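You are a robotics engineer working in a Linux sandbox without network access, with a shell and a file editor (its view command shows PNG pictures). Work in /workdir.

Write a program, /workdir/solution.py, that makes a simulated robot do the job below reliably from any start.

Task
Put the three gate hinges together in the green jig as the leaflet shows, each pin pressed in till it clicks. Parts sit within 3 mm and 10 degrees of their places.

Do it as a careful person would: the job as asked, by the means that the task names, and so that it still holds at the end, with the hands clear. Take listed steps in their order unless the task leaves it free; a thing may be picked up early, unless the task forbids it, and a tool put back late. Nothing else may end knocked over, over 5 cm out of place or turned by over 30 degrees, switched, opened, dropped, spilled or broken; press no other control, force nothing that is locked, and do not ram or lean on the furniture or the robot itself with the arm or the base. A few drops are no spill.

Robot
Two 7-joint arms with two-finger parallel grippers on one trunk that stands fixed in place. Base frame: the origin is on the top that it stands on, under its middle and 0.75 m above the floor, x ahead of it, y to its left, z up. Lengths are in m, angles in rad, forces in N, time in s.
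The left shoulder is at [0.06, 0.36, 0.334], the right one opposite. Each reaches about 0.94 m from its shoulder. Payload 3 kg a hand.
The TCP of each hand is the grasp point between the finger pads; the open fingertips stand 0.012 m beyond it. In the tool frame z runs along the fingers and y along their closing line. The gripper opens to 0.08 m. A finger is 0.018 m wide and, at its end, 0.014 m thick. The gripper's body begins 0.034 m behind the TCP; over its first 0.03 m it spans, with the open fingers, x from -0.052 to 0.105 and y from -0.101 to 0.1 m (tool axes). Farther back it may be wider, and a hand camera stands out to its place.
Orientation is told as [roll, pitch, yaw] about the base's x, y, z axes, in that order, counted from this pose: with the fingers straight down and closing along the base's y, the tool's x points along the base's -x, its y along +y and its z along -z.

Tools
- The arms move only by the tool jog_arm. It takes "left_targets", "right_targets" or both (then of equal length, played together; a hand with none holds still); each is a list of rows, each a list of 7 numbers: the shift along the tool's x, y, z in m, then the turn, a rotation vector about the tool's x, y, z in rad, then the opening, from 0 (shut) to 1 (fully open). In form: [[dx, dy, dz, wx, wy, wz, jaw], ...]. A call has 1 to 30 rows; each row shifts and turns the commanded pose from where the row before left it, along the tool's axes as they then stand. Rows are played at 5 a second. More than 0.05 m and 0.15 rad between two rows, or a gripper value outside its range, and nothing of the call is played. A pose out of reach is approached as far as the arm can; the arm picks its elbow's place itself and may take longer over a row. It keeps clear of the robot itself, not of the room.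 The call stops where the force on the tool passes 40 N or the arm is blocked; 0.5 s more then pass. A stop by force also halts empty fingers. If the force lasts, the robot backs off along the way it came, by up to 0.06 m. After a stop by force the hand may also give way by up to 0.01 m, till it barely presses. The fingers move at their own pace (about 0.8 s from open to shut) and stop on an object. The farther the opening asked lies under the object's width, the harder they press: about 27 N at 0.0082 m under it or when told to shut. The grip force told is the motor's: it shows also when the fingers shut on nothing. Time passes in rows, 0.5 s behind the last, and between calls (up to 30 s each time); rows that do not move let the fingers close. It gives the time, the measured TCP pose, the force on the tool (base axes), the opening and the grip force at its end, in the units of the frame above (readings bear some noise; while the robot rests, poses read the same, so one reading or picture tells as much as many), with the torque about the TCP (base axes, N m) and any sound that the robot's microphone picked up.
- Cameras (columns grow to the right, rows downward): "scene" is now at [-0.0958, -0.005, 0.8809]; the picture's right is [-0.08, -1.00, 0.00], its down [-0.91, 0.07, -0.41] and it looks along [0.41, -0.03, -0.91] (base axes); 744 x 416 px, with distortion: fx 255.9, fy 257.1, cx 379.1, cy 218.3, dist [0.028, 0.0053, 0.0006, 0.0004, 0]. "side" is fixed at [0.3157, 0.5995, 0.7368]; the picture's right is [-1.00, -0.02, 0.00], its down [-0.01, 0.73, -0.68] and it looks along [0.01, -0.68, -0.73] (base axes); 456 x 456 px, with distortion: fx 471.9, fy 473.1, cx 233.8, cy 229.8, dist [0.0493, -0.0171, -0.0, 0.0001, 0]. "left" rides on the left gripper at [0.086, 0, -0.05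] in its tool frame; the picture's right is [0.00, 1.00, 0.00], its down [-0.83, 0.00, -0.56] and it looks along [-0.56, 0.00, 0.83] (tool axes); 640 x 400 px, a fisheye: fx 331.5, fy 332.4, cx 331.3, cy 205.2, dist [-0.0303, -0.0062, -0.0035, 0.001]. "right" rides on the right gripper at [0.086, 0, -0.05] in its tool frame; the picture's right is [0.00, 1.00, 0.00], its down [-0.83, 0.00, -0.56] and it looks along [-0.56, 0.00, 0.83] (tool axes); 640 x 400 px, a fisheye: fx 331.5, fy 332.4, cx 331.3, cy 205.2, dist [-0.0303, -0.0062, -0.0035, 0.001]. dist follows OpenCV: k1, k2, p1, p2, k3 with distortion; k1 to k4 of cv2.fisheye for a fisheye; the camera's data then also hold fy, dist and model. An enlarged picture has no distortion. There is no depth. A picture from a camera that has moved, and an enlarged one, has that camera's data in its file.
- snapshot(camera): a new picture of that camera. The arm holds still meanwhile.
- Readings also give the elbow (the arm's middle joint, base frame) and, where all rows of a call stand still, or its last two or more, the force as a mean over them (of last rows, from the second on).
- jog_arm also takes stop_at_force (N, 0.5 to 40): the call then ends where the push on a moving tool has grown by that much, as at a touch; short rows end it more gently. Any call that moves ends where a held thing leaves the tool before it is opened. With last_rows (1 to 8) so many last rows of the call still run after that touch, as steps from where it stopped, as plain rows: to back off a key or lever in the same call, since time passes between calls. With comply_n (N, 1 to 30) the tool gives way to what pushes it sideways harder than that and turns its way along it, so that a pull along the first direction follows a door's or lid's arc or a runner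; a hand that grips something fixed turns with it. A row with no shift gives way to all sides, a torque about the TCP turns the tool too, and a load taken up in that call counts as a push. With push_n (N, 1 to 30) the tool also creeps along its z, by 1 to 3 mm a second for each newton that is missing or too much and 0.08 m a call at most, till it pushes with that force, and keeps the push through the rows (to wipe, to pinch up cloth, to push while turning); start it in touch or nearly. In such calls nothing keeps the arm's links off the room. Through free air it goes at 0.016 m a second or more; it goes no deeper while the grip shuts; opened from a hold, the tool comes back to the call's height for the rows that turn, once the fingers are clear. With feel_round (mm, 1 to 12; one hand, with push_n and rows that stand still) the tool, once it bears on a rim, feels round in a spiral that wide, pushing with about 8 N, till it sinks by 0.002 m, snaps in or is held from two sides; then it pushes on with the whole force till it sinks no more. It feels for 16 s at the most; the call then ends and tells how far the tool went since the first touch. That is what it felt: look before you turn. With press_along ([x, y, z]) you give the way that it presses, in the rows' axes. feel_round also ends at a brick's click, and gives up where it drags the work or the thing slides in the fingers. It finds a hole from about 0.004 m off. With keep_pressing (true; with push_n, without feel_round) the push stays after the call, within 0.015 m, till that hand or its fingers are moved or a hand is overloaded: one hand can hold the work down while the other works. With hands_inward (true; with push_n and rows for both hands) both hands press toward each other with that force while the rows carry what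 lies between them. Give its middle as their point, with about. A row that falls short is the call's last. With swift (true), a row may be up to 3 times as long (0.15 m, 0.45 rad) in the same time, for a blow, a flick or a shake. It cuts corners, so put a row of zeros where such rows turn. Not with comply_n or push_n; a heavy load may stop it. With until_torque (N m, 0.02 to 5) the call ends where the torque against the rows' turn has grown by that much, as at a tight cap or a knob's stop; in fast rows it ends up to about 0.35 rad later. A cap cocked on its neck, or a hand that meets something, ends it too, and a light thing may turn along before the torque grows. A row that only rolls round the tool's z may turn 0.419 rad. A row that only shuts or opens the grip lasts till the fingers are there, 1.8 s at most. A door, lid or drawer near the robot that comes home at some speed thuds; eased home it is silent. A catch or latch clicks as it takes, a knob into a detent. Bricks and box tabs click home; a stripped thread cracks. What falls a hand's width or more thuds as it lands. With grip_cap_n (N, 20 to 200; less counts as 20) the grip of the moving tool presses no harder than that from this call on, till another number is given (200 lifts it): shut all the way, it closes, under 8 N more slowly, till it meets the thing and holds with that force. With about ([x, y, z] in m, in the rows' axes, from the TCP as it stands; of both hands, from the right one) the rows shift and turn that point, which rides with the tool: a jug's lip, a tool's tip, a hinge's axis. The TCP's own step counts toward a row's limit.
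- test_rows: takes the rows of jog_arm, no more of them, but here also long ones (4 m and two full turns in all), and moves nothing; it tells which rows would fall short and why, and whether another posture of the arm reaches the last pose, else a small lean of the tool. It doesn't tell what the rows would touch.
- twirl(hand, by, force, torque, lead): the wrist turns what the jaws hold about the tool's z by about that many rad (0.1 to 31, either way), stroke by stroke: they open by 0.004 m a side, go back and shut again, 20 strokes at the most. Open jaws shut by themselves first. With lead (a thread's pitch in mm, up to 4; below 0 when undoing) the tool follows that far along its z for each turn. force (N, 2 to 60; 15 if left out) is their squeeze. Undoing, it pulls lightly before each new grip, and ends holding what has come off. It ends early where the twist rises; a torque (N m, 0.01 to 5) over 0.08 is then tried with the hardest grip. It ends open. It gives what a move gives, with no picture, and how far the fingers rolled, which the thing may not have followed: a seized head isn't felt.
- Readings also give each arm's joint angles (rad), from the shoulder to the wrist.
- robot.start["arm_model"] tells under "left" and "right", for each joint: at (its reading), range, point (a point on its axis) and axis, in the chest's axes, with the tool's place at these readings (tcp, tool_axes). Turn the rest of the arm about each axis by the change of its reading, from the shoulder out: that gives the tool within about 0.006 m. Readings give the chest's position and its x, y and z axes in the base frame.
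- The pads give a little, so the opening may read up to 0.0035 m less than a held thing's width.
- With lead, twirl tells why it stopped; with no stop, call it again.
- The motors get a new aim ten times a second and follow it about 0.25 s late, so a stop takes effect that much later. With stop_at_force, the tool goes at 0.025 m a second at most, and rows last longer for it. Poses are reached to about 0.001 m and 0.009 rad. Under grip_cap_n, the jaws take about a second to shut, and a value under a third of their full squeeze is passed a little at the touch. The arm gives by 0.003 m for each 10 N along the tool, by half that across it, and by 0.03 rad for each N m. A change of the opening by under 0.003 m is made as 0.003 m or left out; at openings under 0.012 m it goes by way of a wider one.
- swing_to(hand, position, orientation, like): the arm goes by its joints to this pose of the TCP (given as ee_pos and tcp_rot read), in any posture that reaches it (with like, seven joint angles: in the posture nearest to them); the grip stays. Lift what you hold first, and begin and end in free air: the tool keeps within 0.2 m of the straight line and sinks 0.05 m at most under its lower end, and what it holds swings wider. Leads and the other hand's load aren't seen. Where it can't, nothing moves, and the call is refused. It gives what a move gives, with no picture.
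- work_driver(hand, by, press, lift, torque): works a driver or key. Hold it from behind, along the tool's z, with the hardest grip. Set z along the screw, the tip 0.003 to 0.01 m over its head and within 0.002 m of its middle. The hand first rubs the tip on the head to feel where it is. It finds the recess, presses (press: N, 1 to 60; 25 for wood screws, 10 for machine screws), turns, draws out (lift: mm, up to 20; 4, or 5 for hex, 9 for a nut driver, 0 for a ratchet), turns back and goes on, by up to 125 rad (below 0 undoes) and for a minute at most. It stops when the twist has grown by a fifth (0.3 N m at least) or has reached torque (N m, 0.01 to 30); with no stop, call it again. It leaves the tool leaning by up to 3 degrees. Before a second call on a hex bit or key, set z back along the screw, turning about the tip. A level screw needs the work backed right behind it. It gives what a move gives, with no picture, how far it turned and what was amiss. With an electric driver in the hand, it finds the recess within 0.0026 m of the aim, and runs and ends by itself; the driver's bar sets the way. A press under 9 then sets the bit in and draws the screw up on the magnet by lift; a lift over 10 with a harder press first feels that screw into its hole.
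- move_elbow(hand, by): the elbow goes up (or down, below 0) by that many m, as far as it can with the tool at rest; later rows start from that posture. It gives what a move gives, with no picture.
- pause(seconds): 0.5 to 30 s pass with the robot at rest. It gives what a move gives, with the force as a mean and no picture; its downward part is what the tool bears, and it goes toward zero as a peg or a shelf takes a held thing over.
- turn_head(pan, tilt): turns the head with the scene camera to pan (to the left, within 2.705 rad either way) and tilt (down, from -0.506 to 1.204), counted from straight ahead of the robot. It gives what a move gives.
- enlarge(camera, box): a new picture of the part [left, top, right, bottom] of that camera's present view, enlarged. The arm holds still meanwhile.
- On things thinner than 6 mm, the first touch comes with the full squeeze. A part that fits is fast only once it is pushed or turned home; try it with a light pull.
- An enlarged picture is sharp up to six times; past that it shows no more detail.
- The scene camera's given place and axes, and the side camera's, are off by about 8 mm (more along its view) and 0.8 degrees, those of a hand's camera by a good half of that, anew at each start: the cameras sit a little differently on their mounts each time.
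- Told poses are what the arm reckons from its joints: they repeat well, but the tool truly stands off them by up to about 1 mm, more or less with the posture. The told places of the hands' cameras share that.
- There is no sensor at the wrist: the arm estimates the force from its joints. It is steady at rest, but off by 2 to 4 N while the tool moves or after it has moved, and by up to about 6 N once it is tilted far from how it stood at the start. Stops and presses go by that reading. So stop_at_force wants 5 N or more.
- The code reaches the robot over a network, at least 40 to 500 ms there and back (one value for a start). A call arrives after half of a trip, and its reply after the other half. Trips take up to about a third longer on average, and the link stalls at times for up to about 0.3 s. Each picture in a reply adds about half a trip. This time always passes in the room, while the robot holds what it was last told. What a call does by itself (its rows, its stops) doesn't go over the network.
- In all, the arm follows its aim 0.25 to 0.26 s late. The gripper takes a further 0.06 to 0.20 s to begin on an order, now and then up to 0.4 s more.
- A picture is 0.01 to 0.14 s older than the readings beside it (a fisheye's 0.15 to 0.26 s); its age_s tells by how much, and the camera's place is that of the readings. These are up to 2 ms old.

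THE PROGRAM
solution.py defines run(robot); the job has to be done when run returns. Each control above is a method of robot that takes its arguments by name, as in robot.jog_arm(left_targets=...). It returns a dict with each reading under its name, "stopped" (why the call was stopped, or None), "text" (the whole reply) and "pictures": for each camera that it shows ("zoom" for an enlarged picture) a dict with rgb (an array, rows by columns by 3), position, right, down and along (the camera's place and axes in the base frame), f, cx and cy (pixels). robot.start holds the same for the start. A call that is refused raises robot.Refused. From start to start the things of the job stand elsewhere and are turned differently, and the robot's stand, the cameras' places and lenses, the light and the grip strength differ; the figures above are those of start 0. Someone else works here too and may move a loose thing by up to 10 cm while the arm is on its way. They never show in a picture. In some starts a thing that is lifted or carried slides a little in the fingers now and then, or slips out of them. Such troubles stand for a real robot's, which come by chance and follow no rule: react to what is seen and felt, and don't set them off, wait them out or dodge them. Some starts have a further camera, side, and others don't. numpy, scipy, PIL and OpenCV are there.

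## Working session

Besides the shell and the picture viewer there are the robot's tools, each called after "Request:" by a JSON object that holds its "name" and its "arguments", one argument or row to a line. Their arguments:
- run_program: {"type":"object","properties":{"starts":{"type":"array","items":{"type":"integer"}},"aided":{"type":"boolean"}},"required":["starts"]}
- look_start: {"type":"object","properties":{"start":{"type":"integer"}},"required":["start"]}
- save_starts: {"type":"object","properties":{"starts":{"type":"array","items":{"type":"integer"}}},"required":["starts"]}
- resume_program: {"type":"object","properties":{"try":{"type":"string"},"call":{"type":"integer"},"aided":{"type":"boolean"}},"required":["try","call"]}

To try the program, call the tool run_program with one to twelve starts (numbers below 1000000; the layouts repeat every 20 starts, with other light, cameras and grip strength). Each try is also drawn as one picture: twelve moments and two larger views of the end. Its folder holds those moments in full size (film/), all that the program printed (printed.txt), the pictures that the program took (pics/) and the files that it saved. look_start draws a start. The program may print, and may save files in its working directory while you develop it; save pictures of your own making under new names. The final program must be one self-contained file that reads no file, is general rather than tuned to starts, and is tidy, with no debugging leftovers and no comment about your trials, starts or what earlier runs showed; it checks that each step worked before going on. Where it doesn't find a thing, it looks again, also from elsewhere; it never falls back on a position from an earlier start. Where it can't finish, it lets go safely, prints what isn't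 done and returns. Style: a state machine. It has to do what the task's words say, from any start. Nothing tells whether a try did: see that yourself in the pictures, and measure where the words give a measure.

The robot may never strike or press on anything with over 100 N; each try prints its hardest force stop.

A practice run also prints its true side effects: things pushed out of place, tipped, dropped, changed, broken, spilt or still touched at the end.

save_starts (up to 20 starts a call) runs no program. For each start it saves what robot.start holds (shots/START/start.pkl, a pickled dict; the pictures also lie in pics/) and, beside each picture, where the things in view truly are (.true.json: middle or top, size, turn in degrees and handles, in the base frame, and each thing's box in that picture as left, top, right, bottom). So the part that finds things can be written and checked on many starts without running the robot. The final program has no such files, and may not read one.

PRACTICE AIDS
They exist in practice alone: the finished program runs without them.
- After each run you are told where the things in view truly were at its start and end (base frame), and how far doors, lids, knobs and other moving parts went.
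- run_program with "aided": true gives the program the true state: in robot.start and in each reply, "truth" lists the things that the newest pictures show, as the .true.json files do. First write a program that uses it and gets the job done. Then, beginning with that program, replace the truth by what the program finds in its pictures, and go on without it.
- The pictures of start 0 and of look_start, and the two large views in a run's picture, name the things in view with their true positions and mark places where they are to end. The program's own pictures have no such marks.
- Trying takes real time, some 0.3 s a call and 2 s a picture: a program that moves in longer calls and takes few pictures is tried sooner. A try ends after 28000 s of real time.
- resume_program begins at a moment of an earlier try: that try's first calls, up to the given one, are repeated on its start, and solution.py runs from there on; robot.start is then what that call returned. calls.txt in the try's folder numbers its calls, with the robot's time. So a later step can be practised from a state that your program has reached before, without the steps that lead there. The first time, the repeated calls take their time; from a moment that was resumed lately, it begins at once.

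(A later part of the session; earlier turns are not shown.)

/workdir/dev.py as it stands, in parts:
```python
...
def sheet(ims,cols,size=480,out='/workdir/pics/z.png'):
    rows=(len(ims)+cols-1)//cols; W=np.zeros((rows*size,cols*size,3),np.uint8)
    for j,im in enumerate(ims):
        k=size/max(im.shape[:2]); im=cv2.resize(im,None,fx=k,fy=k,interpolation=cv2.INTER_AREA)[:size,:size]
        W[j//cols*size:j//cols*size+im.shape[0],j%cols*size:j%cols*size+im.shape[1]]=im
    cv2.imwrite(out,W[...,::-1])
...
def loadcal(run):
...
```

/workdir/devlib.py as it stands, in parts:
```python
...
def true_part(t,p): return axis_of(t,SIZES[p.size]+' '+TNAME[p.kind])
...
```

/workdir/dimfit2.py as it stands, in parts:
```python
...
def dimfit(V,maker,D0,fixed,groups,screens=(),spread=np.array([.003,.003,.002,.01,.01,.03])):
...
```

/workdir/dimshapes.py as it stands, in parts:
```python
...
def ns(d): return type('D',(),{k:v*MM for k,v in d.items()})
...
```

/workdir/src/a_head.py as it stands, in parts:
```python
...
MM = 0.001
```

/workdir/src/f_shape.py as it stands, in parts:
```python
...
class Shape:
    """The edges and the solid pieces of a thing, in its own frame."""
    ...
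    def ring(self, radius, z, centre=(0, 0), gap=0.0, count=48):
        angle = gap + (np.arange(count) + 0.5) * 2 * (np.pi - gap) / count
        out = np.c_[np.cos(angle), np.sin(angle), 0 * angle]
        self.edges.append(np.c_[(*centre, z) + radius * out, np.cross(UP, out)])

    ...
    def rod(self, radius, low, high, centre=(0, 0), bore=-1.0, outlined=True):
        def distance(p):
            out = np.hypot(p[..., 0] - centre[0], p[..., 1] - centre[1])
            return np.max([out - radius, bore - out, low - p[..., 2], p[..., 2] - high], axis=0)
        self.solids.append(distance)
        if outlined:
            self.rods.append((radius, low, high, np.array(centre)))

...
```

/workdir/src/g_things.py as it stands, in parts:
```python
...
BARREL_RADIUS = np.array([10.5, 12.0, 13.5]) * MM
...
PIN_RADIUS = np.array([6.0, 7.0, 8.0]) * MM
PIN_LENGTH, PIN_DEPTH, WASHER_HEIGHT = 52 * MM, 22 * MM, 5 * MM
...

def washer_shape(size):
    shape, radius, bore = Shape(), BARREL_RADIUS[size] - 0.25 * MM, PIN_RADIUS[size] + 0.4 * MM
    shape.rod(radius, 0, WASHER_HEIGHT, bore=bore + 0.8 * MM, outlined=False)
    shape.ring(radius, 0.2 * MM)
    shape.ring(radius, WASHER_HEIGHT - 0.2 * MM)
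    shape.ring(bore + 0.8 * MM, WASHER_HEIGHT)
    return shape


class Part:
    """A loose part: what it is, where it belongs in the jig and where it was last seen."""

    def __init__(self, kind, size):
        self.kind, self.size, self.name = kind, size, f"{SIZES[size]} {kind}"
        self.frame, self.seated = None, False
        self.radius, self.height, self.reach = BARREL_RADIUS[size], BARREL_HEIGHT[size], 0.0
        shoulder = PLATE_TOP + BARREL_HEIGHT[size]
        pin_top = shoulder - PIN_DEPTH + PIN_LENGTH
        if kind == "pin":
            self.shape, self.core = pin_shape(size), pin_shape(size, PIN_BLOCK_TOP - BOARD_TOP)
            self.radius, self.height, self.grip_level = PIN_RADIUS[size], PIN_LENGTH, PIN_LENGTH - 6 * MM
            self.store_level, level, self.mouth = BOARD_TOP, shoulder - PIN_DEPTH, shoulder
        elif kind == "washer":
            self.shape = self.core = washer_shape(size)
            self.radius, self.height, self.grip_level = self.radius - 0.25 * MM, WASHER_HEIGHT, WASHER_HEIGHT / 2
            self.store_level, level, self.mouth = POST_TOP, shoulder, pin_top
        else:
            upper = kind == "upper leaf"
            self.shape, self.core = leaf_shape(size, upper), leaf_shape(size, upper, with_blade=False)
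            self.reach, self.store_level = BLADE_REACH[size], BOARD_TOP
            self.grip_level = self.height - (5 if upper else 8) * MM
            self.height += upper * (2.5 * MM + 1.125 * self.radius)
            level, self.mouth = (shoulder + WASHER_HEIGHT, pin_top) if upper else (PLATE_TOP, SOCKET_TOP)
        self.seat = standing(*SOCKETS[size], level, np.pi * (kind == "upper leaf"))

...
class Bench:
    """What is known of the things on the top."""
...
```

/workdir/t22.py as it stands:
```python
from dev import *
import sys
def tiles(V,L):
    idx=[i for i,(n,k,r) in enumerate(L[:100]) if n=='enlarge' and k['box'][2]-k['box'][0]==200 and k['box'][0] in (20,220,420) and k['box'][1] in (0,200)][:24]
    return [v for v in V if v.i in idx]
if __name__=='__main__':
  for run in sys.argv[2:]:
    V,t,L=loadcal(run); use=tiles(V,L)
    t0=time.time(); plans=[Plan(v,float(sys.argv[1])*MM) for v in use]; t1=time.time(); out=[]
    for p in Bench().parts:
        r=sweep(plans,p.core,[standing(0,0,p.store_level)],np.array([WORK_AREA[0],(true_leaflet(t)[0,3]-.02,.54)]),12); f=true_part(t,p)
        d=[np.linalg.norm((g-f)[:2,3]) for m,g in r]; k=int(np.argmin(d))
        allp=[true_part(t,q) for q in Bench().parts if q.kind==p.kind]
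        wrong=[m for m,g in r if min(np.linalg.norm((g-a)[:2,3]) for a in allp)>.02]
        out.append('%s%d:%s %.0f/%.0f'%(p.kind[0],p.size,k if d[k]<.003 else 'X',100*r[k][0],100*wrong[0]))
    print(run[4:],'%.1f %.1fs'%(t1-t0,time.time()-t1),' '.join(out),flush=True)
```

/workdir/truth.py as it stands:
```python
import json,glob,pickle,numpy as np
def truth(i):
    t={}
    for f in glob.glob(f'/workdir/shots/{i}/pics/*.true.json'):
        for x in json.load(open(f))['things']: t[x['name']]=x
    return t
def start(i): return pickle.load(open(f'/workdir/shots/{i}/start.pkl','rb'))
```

View /workdir/pics/z.png

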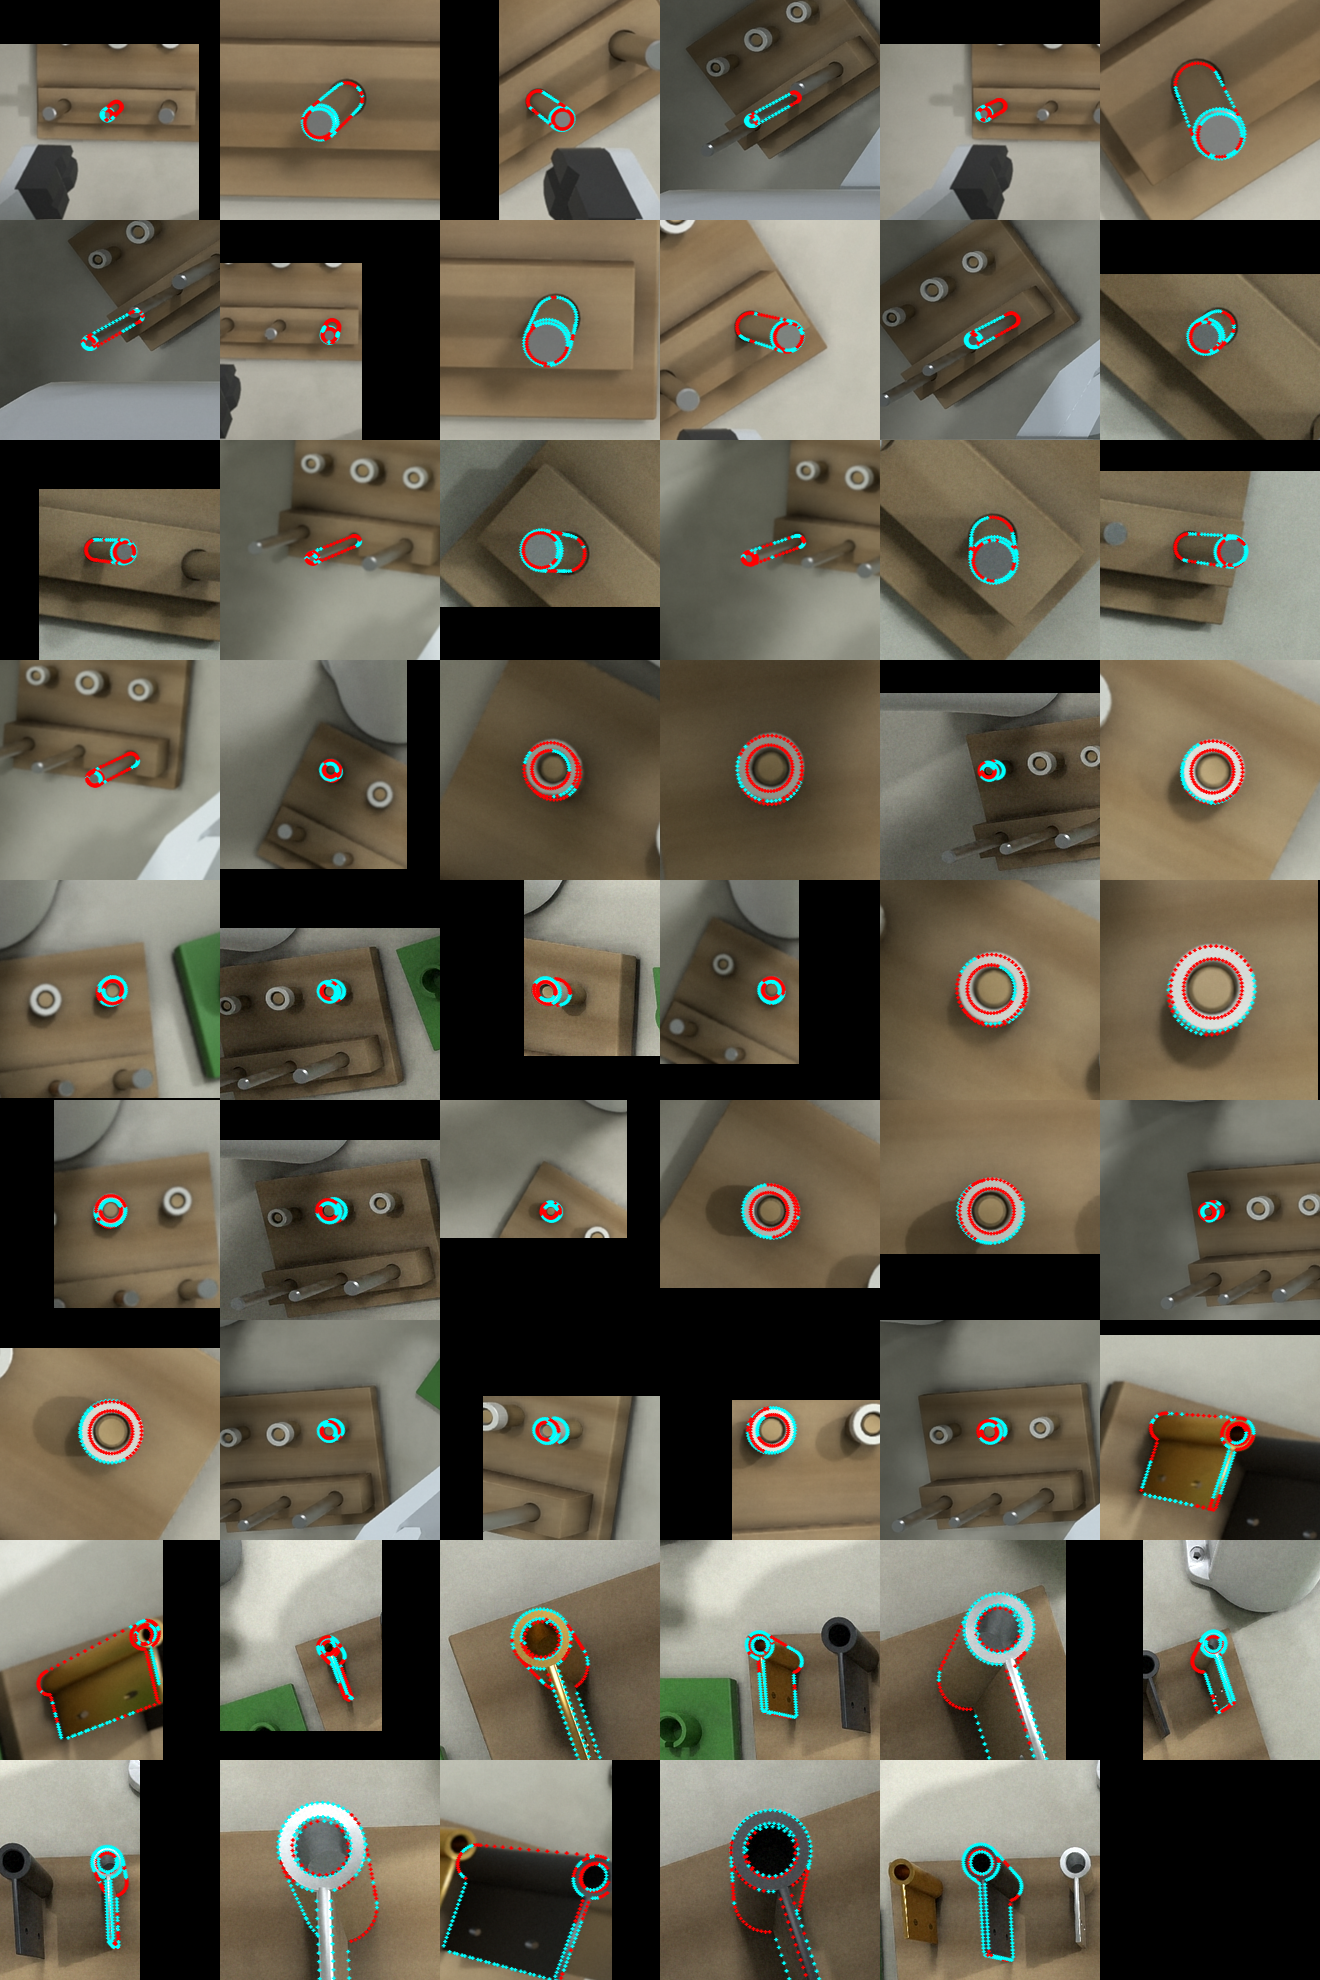

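```bash
cd /workdir && cat dimfit2.py | head -40; grep -n "def washer_of" -A10 dimshapes.py; python3 - <<'E'
from dev import *
from t22 import tiles
V,t,L=loadcal('017_start39')
for v in tiles(V,L)[:12]: print(v.i,L[v.i][1]['box'],v.focal,v.size,v.fisheye)
E
```

```text
from dimfit import *
def dimfit(V,maker,D0,fixed,groups,screens=(),spread=np.array([.003,.003,.002,.01,.01,.03])):
    keys=[k for k in D0 if k not in fixed]; G=len(groups); s=maker(D0)
    fs=[locate([v for v in V if v.i in ids],s,f,spread,screens)[0] for ids,f in groups]
    V=[v for v in V if any(v.i in ids for ids,f in groups)]; gi=[[v.i in ids for ids,f in groups].index(True) for v in V]
    def dims(x): return {**D0,**{k:D0[k]+x[6*G+j]*1000 for j,k in enumerate(keys)}}
    def locs(x):
        sh=maker(dims(x)); F=[nudged(fs[g],x[6*g:6*g+6]) for g in range(G)]
        return [(inverse(v.camera)@F[g],sh.outline(apply(inverse(F[g]),v.camera[:3,3]))) for v,g in zip(V,gi)]
    x=np.zeros(6*G+len(keys)); sp=np.r_[np.tile(spread,G),[.001]*len(keys)]
    for reaches in ((.8e-3,.6e-3,.5e-3),(.4e-3,.3e-3,.2e-3),(.2e-3,.2e-3)):
        sh=maker(dims(x)); T=[DT(v,sh,nudged(fs[g],x[6*g:6*g+6]),screens) for v,g in zip(V,gi)]
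        x,q=settle(T,locs,x,sp,reaches)
    F=[nudged(fs[g],x[6*g:6*g+6]) for g in range(G)]
    print(round(q,2),{k:round(float(v),2) for k,v in dims(x).items()})
    for f,(ids,f0) in zip(F,groups): print('   ',difference(f0,f)*1000)
    return [draw(v,[(maker(dims(x)),F[g])],screens) for v,g in zip(V,gi)]
if __name__=='__main__':
    V,told,L=load('007_start0'); t=truth(0); V=[v for v in V if v.fisheye is None]; print([v.i for v in V])
    C=nudged(np.eye(4),np.array([-2.105,0.861,-5.545,0.895,14.084,-18.54])*MM)
    for v in V: v.mount=standing(0,0,0,.0153+.0)@told['right']@C
    ims=[]; up=lambda f:shifted(f,(0,0,.045))
    f=axis_of(t,'medium lower leaf'); ims+=dimfit(V,lower_of,dict(r=12,h=49,c=.6,c0=.5,b=7.1,cb=.8,t=1.9,l=61,le=.3,zb=.3,zt=.3),('r','l'),[((24,25,27),f),((33,34),up(f))])[::2]
    f=axis_of(t,'small upper leaf'); ims+=dimfit(V,upper_of,dict(r=10.5,h=42,c=.6,c0=.5,br=6.3,bz=49.7,t=1.9,l=52.5,le=.3,zb=.3,zt=.3),('r','l'),[((42,43,45),f),((51,52),up(f))])[::3]
    f=axis_of(t,'large upper leaf'); ims+=dimfit(V,upper_of,dict(r=13.5,h=56,c=.6,c0=.5,br=8.1,bz=65,t=1.9,l=69.5,le=.3,zb=.3,zt=.3),('r','l'),[((59,60,62),f),((68,69),up(f))])[::3]
    f=axis_of(t,'medium hinge pin'); b=Shape(); b.slab((-.03,-.03,0),(.03,.03,.016)); ims+=dimfit(V,pin_of,dict(r=7,h=52,c=1,cz=1,c0=.5),('r',),[((77,78,80),f),((86,87),up(f))],[(b,f)])[::3]
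    sheet(ims,3)
35:def washer_of(d):
36-    D=ns(d); s=Shape(); s.rod(D.r,0,D.h-D.c,bore=D.b+D.cb); s.ring(D.r,D.h-D.c); s.ring(D.r,D.c0); s.ring(D.b+D.cb,D.h); s.ring(D.b,D.h-D.cb); return s
34 [20, 0, 220, 200] [300.7 300.7] [640 640] None
35 [20, 200, 220, 400] [295.1 295.1] [640 640] None
36 [220, 0, 420, 200] [856.3 856.3] [640 640] None
37 [220, 200, 420, 400] [879.9 879.9] [640 640] None
38 [420, 0, 620, 200] [300.7 300.7] [640 640] None
39 [420, 200, 620, 400] [464.7 464.7] [640 640] None
43 [20, 0, 220, 200] [300.7 300.7] [640 640] None
44 [20, 200, 220, 400] [295.1 295.1] [640 640] None
45 [220, 0, 420, 200] [856.3 856.3] [640 640] None
46 [220, 200, 420, 400] [879.9 879.9] [640 640] None
47 [420, 0, 620, 200] [300.7 300.7] [640 640] None
48 [420, 200, 620, 400] [464.7 464.7] [640 640] None
```

```bash
cd /workdir && cat > t25.py <<'E'
from dimfit2 import *
from dimshapes import *
from dev import loadcal
import sys
def pinhole_of(d):
    D=ns(d); s=Shape(); s.rod(D.r,16,51); s.ring(D.r,51); s.ring(D.r-D.c,52); s.ring(D.hr,16); s.ring(D.hr+D.hc,16); return s
ims=[]
for run in sys.argv[1:]:
    V,t,L=loadcal(run); V=[v for v in V if v.fisheye is None and v.i>85]
    for p in Bench().parts[6:9]:
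        f=true_part(t,p); ids=[v.i for v in V if np.linalg.norm((v.tool-f)[:2,3])<.015 and v.opening>2*p.radius+.005][:2]
        r=p.radius*1e3; b=PIN_RADIUS[p.size]*1e3
        ims+=dimfit(V,washer_of,dict(r=r,h=5,c=.4,c0=.3,b=b+.2,cb=.6),('h',),[((i,),f) for i in ids],spread=np.array([.001,.001,.0005,.01,.01,1e-6]))[-1:]
sheet([im[100:540,100:540] for im in ims],3,440)
E
python3 t25.py 017_start36 017_start31 2>&1 | grep -v "^   "
```

```text
Traceback (most recent call last):
  File "/workdir/t25.py", line 13, in <module>
  File "/workdir/dimfit2.py", line 3, in dimfit
  File "/workdir/dimshapes.py", line 36, in washer_of
  File "/workdir/dimshapes.py", line 27, in ns
NameError: name 'MM' is not defined
```

View /workdir/pics/z.png

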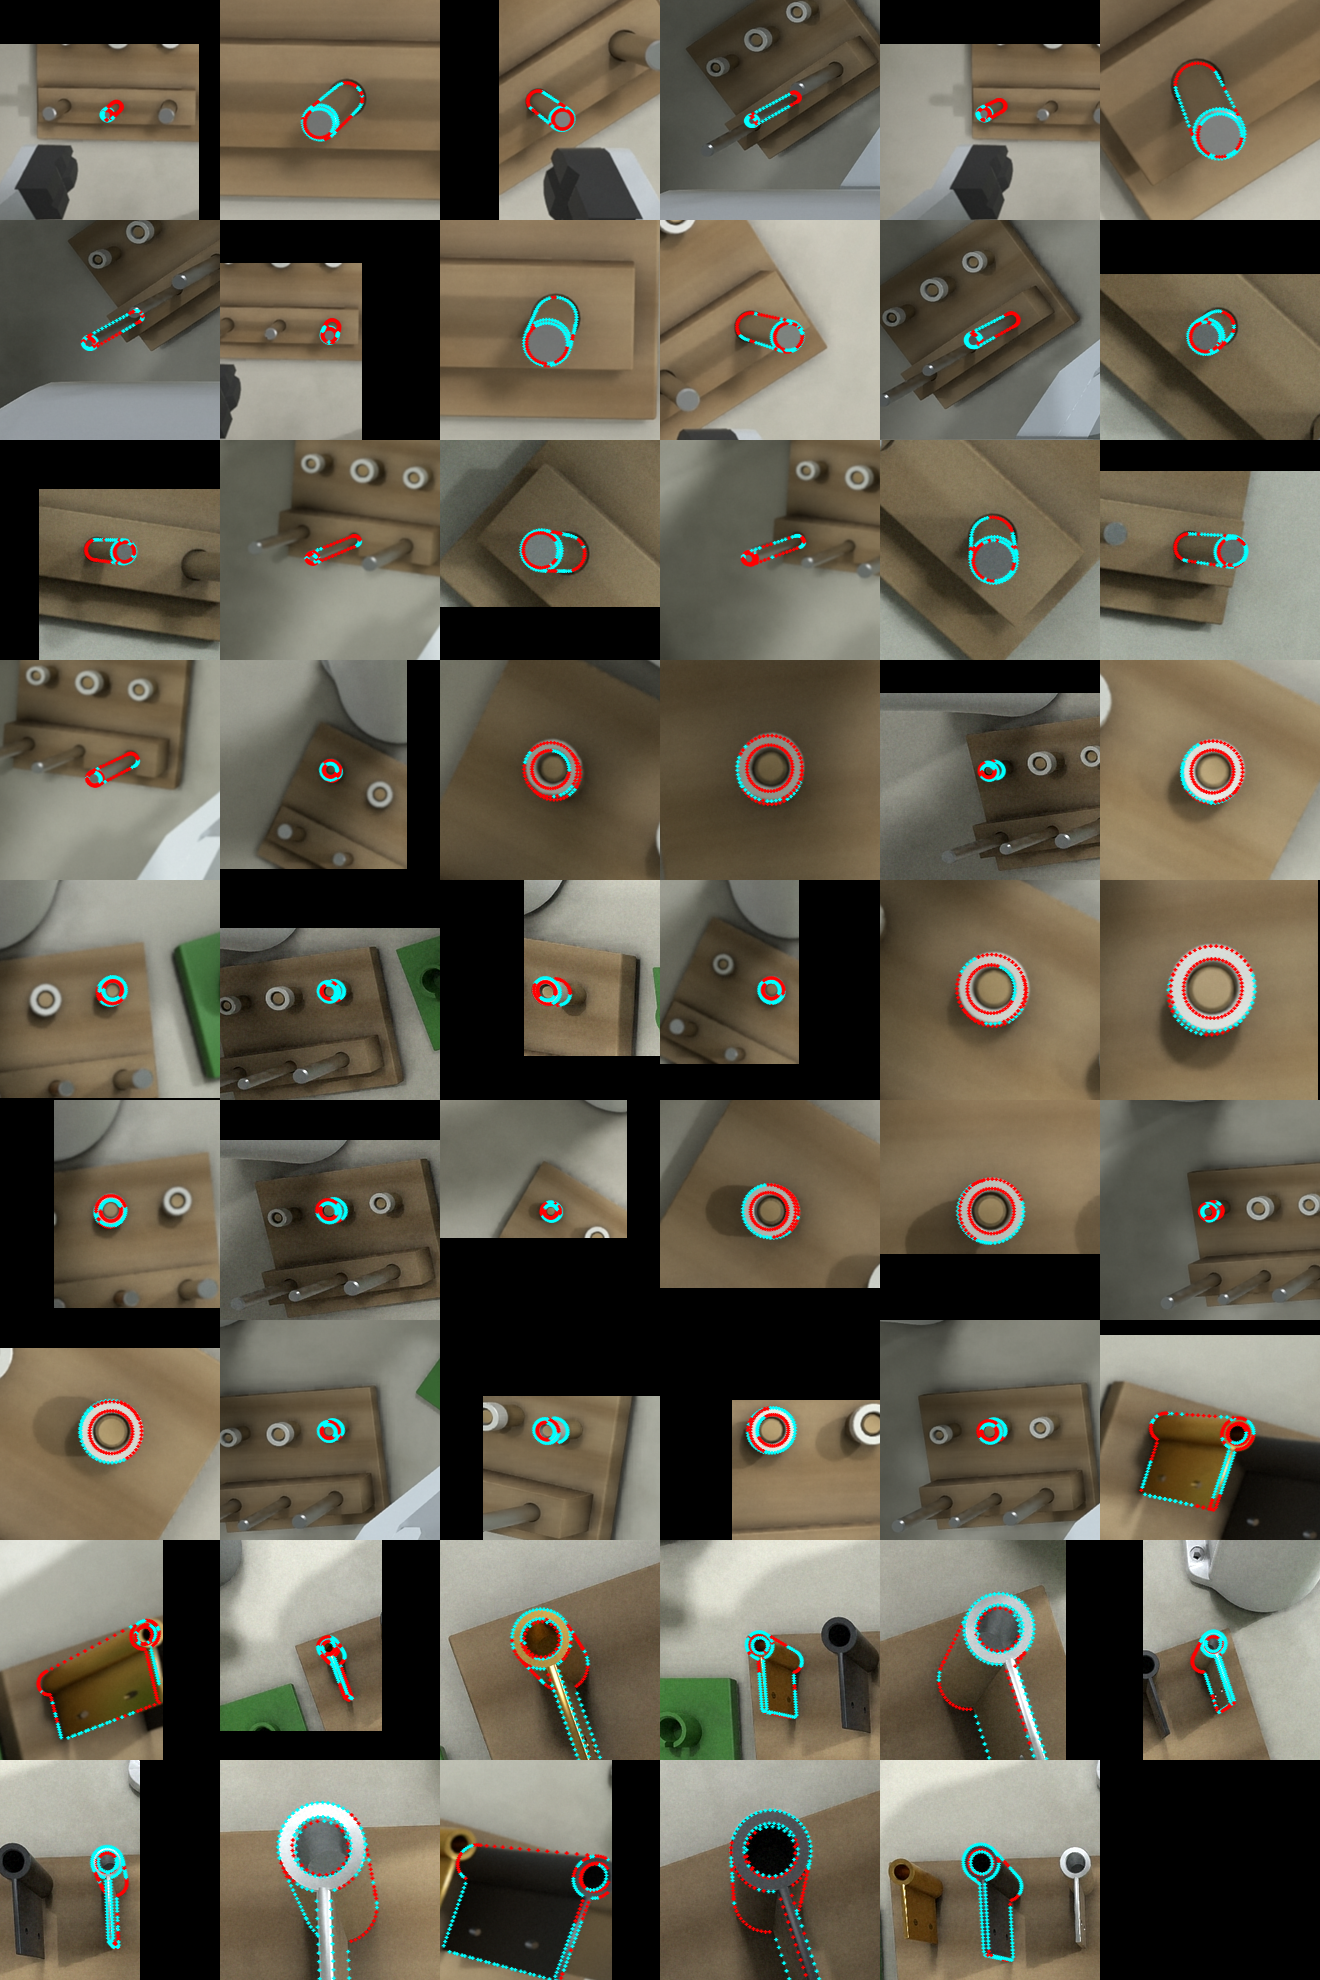

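```bash
cd /workdir && sed -i 's/^from dimshapes import \*/exec(open("dimshapes.py").read())/' t25.py && python3 t25.py 017_start36 017_start31 2>&1 | grep -v "^    \["
```

```text
0.86 {'r': 10.46, 'h': 5.0, 'c': 0.4, 'c0': 0.32, 'b': 6.27, 'cb': 0.63}
0.87 {'r': 11.99, 'h': 5.0, 'c': 0.4, 'c0': 0.35, 'b': 7.28, 'cb': 0.63}
0.87 {'r': 13.43, 'h': 5.0, 'c': 0.39, 'c0': 0.38, 'b': 8.24, 'cb': 0.63}
0.88 {'r': 10.52, 'h': 5.0, 'c': 0.39, 'c0': 0.34, 'b': 6.3, 'cb': 0.63}
0.88 {'r': 12.0, 'h': 5.0, 'c': 0.41, 'c0': 0.31, 'b': 7.3, 'cb': 0.63}
0.87 {'r': 13.45, 'h': 5.0, 'c': 0.39, 'c0': 0.32, 'b': 8.26, 'cb': 0.63}
```

```bash
cd /workdir && python3 - <<'E'
s=open('src/g_things.py').read()
a=s.index('def washer_shape'); b=s.index('class Part:')
s=s[:a]+'''def washer_shape(size):
    shape, radius, bore = Shape(), BARREL_RADIUS[size], PIN_RADIUS[size] + 0.3 * MM
    shape.rod(radius, 0, WASHER_HEIGHT - 0.4 * MM, bore=bore + 0.6 * MM, outlined=False)
    shape.ring(radius, 0.35 * MM)
    shape.ring(radius, WASHER_HEIGHT - 0.4 * MM)
    shape.ring(bore + 0.6 * MM, WASHER_HEIGHT, count=36)
    shape.ring(bore, WASHER_HEIGHT - 0.6 * MM, count=24)
    return shape


'''+s[b:]
s=s.replace("self.radius, self.height, self.grip_level = self.radius - 0.25 * MM, WASHER_HEIGHT, WASHER_HEIGHT / 2","self.height, self.grip_level = WASHER_HEIGHT, WASHER_HEIGHT / 2")
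open('src/g_things.py','w').write(s)
s=open('t25.py').read()
s=s.replace("parts[6:9]","parts[3:6]").replace("washer_of,dict(r=r,h=5,c=.4,c0=.3,b=b+.2,cb=.6),('h',)","pinhole_of,dict(r=r,c=1,hr=r+1),('r',)").replace("; s.ring(D.hr+D.hc,16)","").replace("D.r,16,51","D.r,.016,.051").replace("(D.r,51)","(D.r,.051)").replace("c,52)","c,.052)").replace("hr,16)","hr,.016)").replace("im[100:540,100:540] for im in ims],3,440","im for im in ims],3,400")
open('t26.py','w').write(s)
E
python3 t26.py 017_start36 017_start31 2>&1 | grep -v "^    \["
```

```text
0.85 {'r': 6.0, 'c': 1.02, 'hr': 7.52}
0.78 {'r': 7.0, 'c': 1.02, 'hr': 8.49}
0.81 {'r': 8.0, 'c': 1.03, 'hr': 9.5}
0.84 {'r': 6.0, 'c': 1.02, 'hr': 7.52}
0.81 {'r': 7.0, 'c': 1.02, 'hr': 8.48}
0.82 {'r': 8.0, 'c': 1.03, 'hr': 9.48}
```

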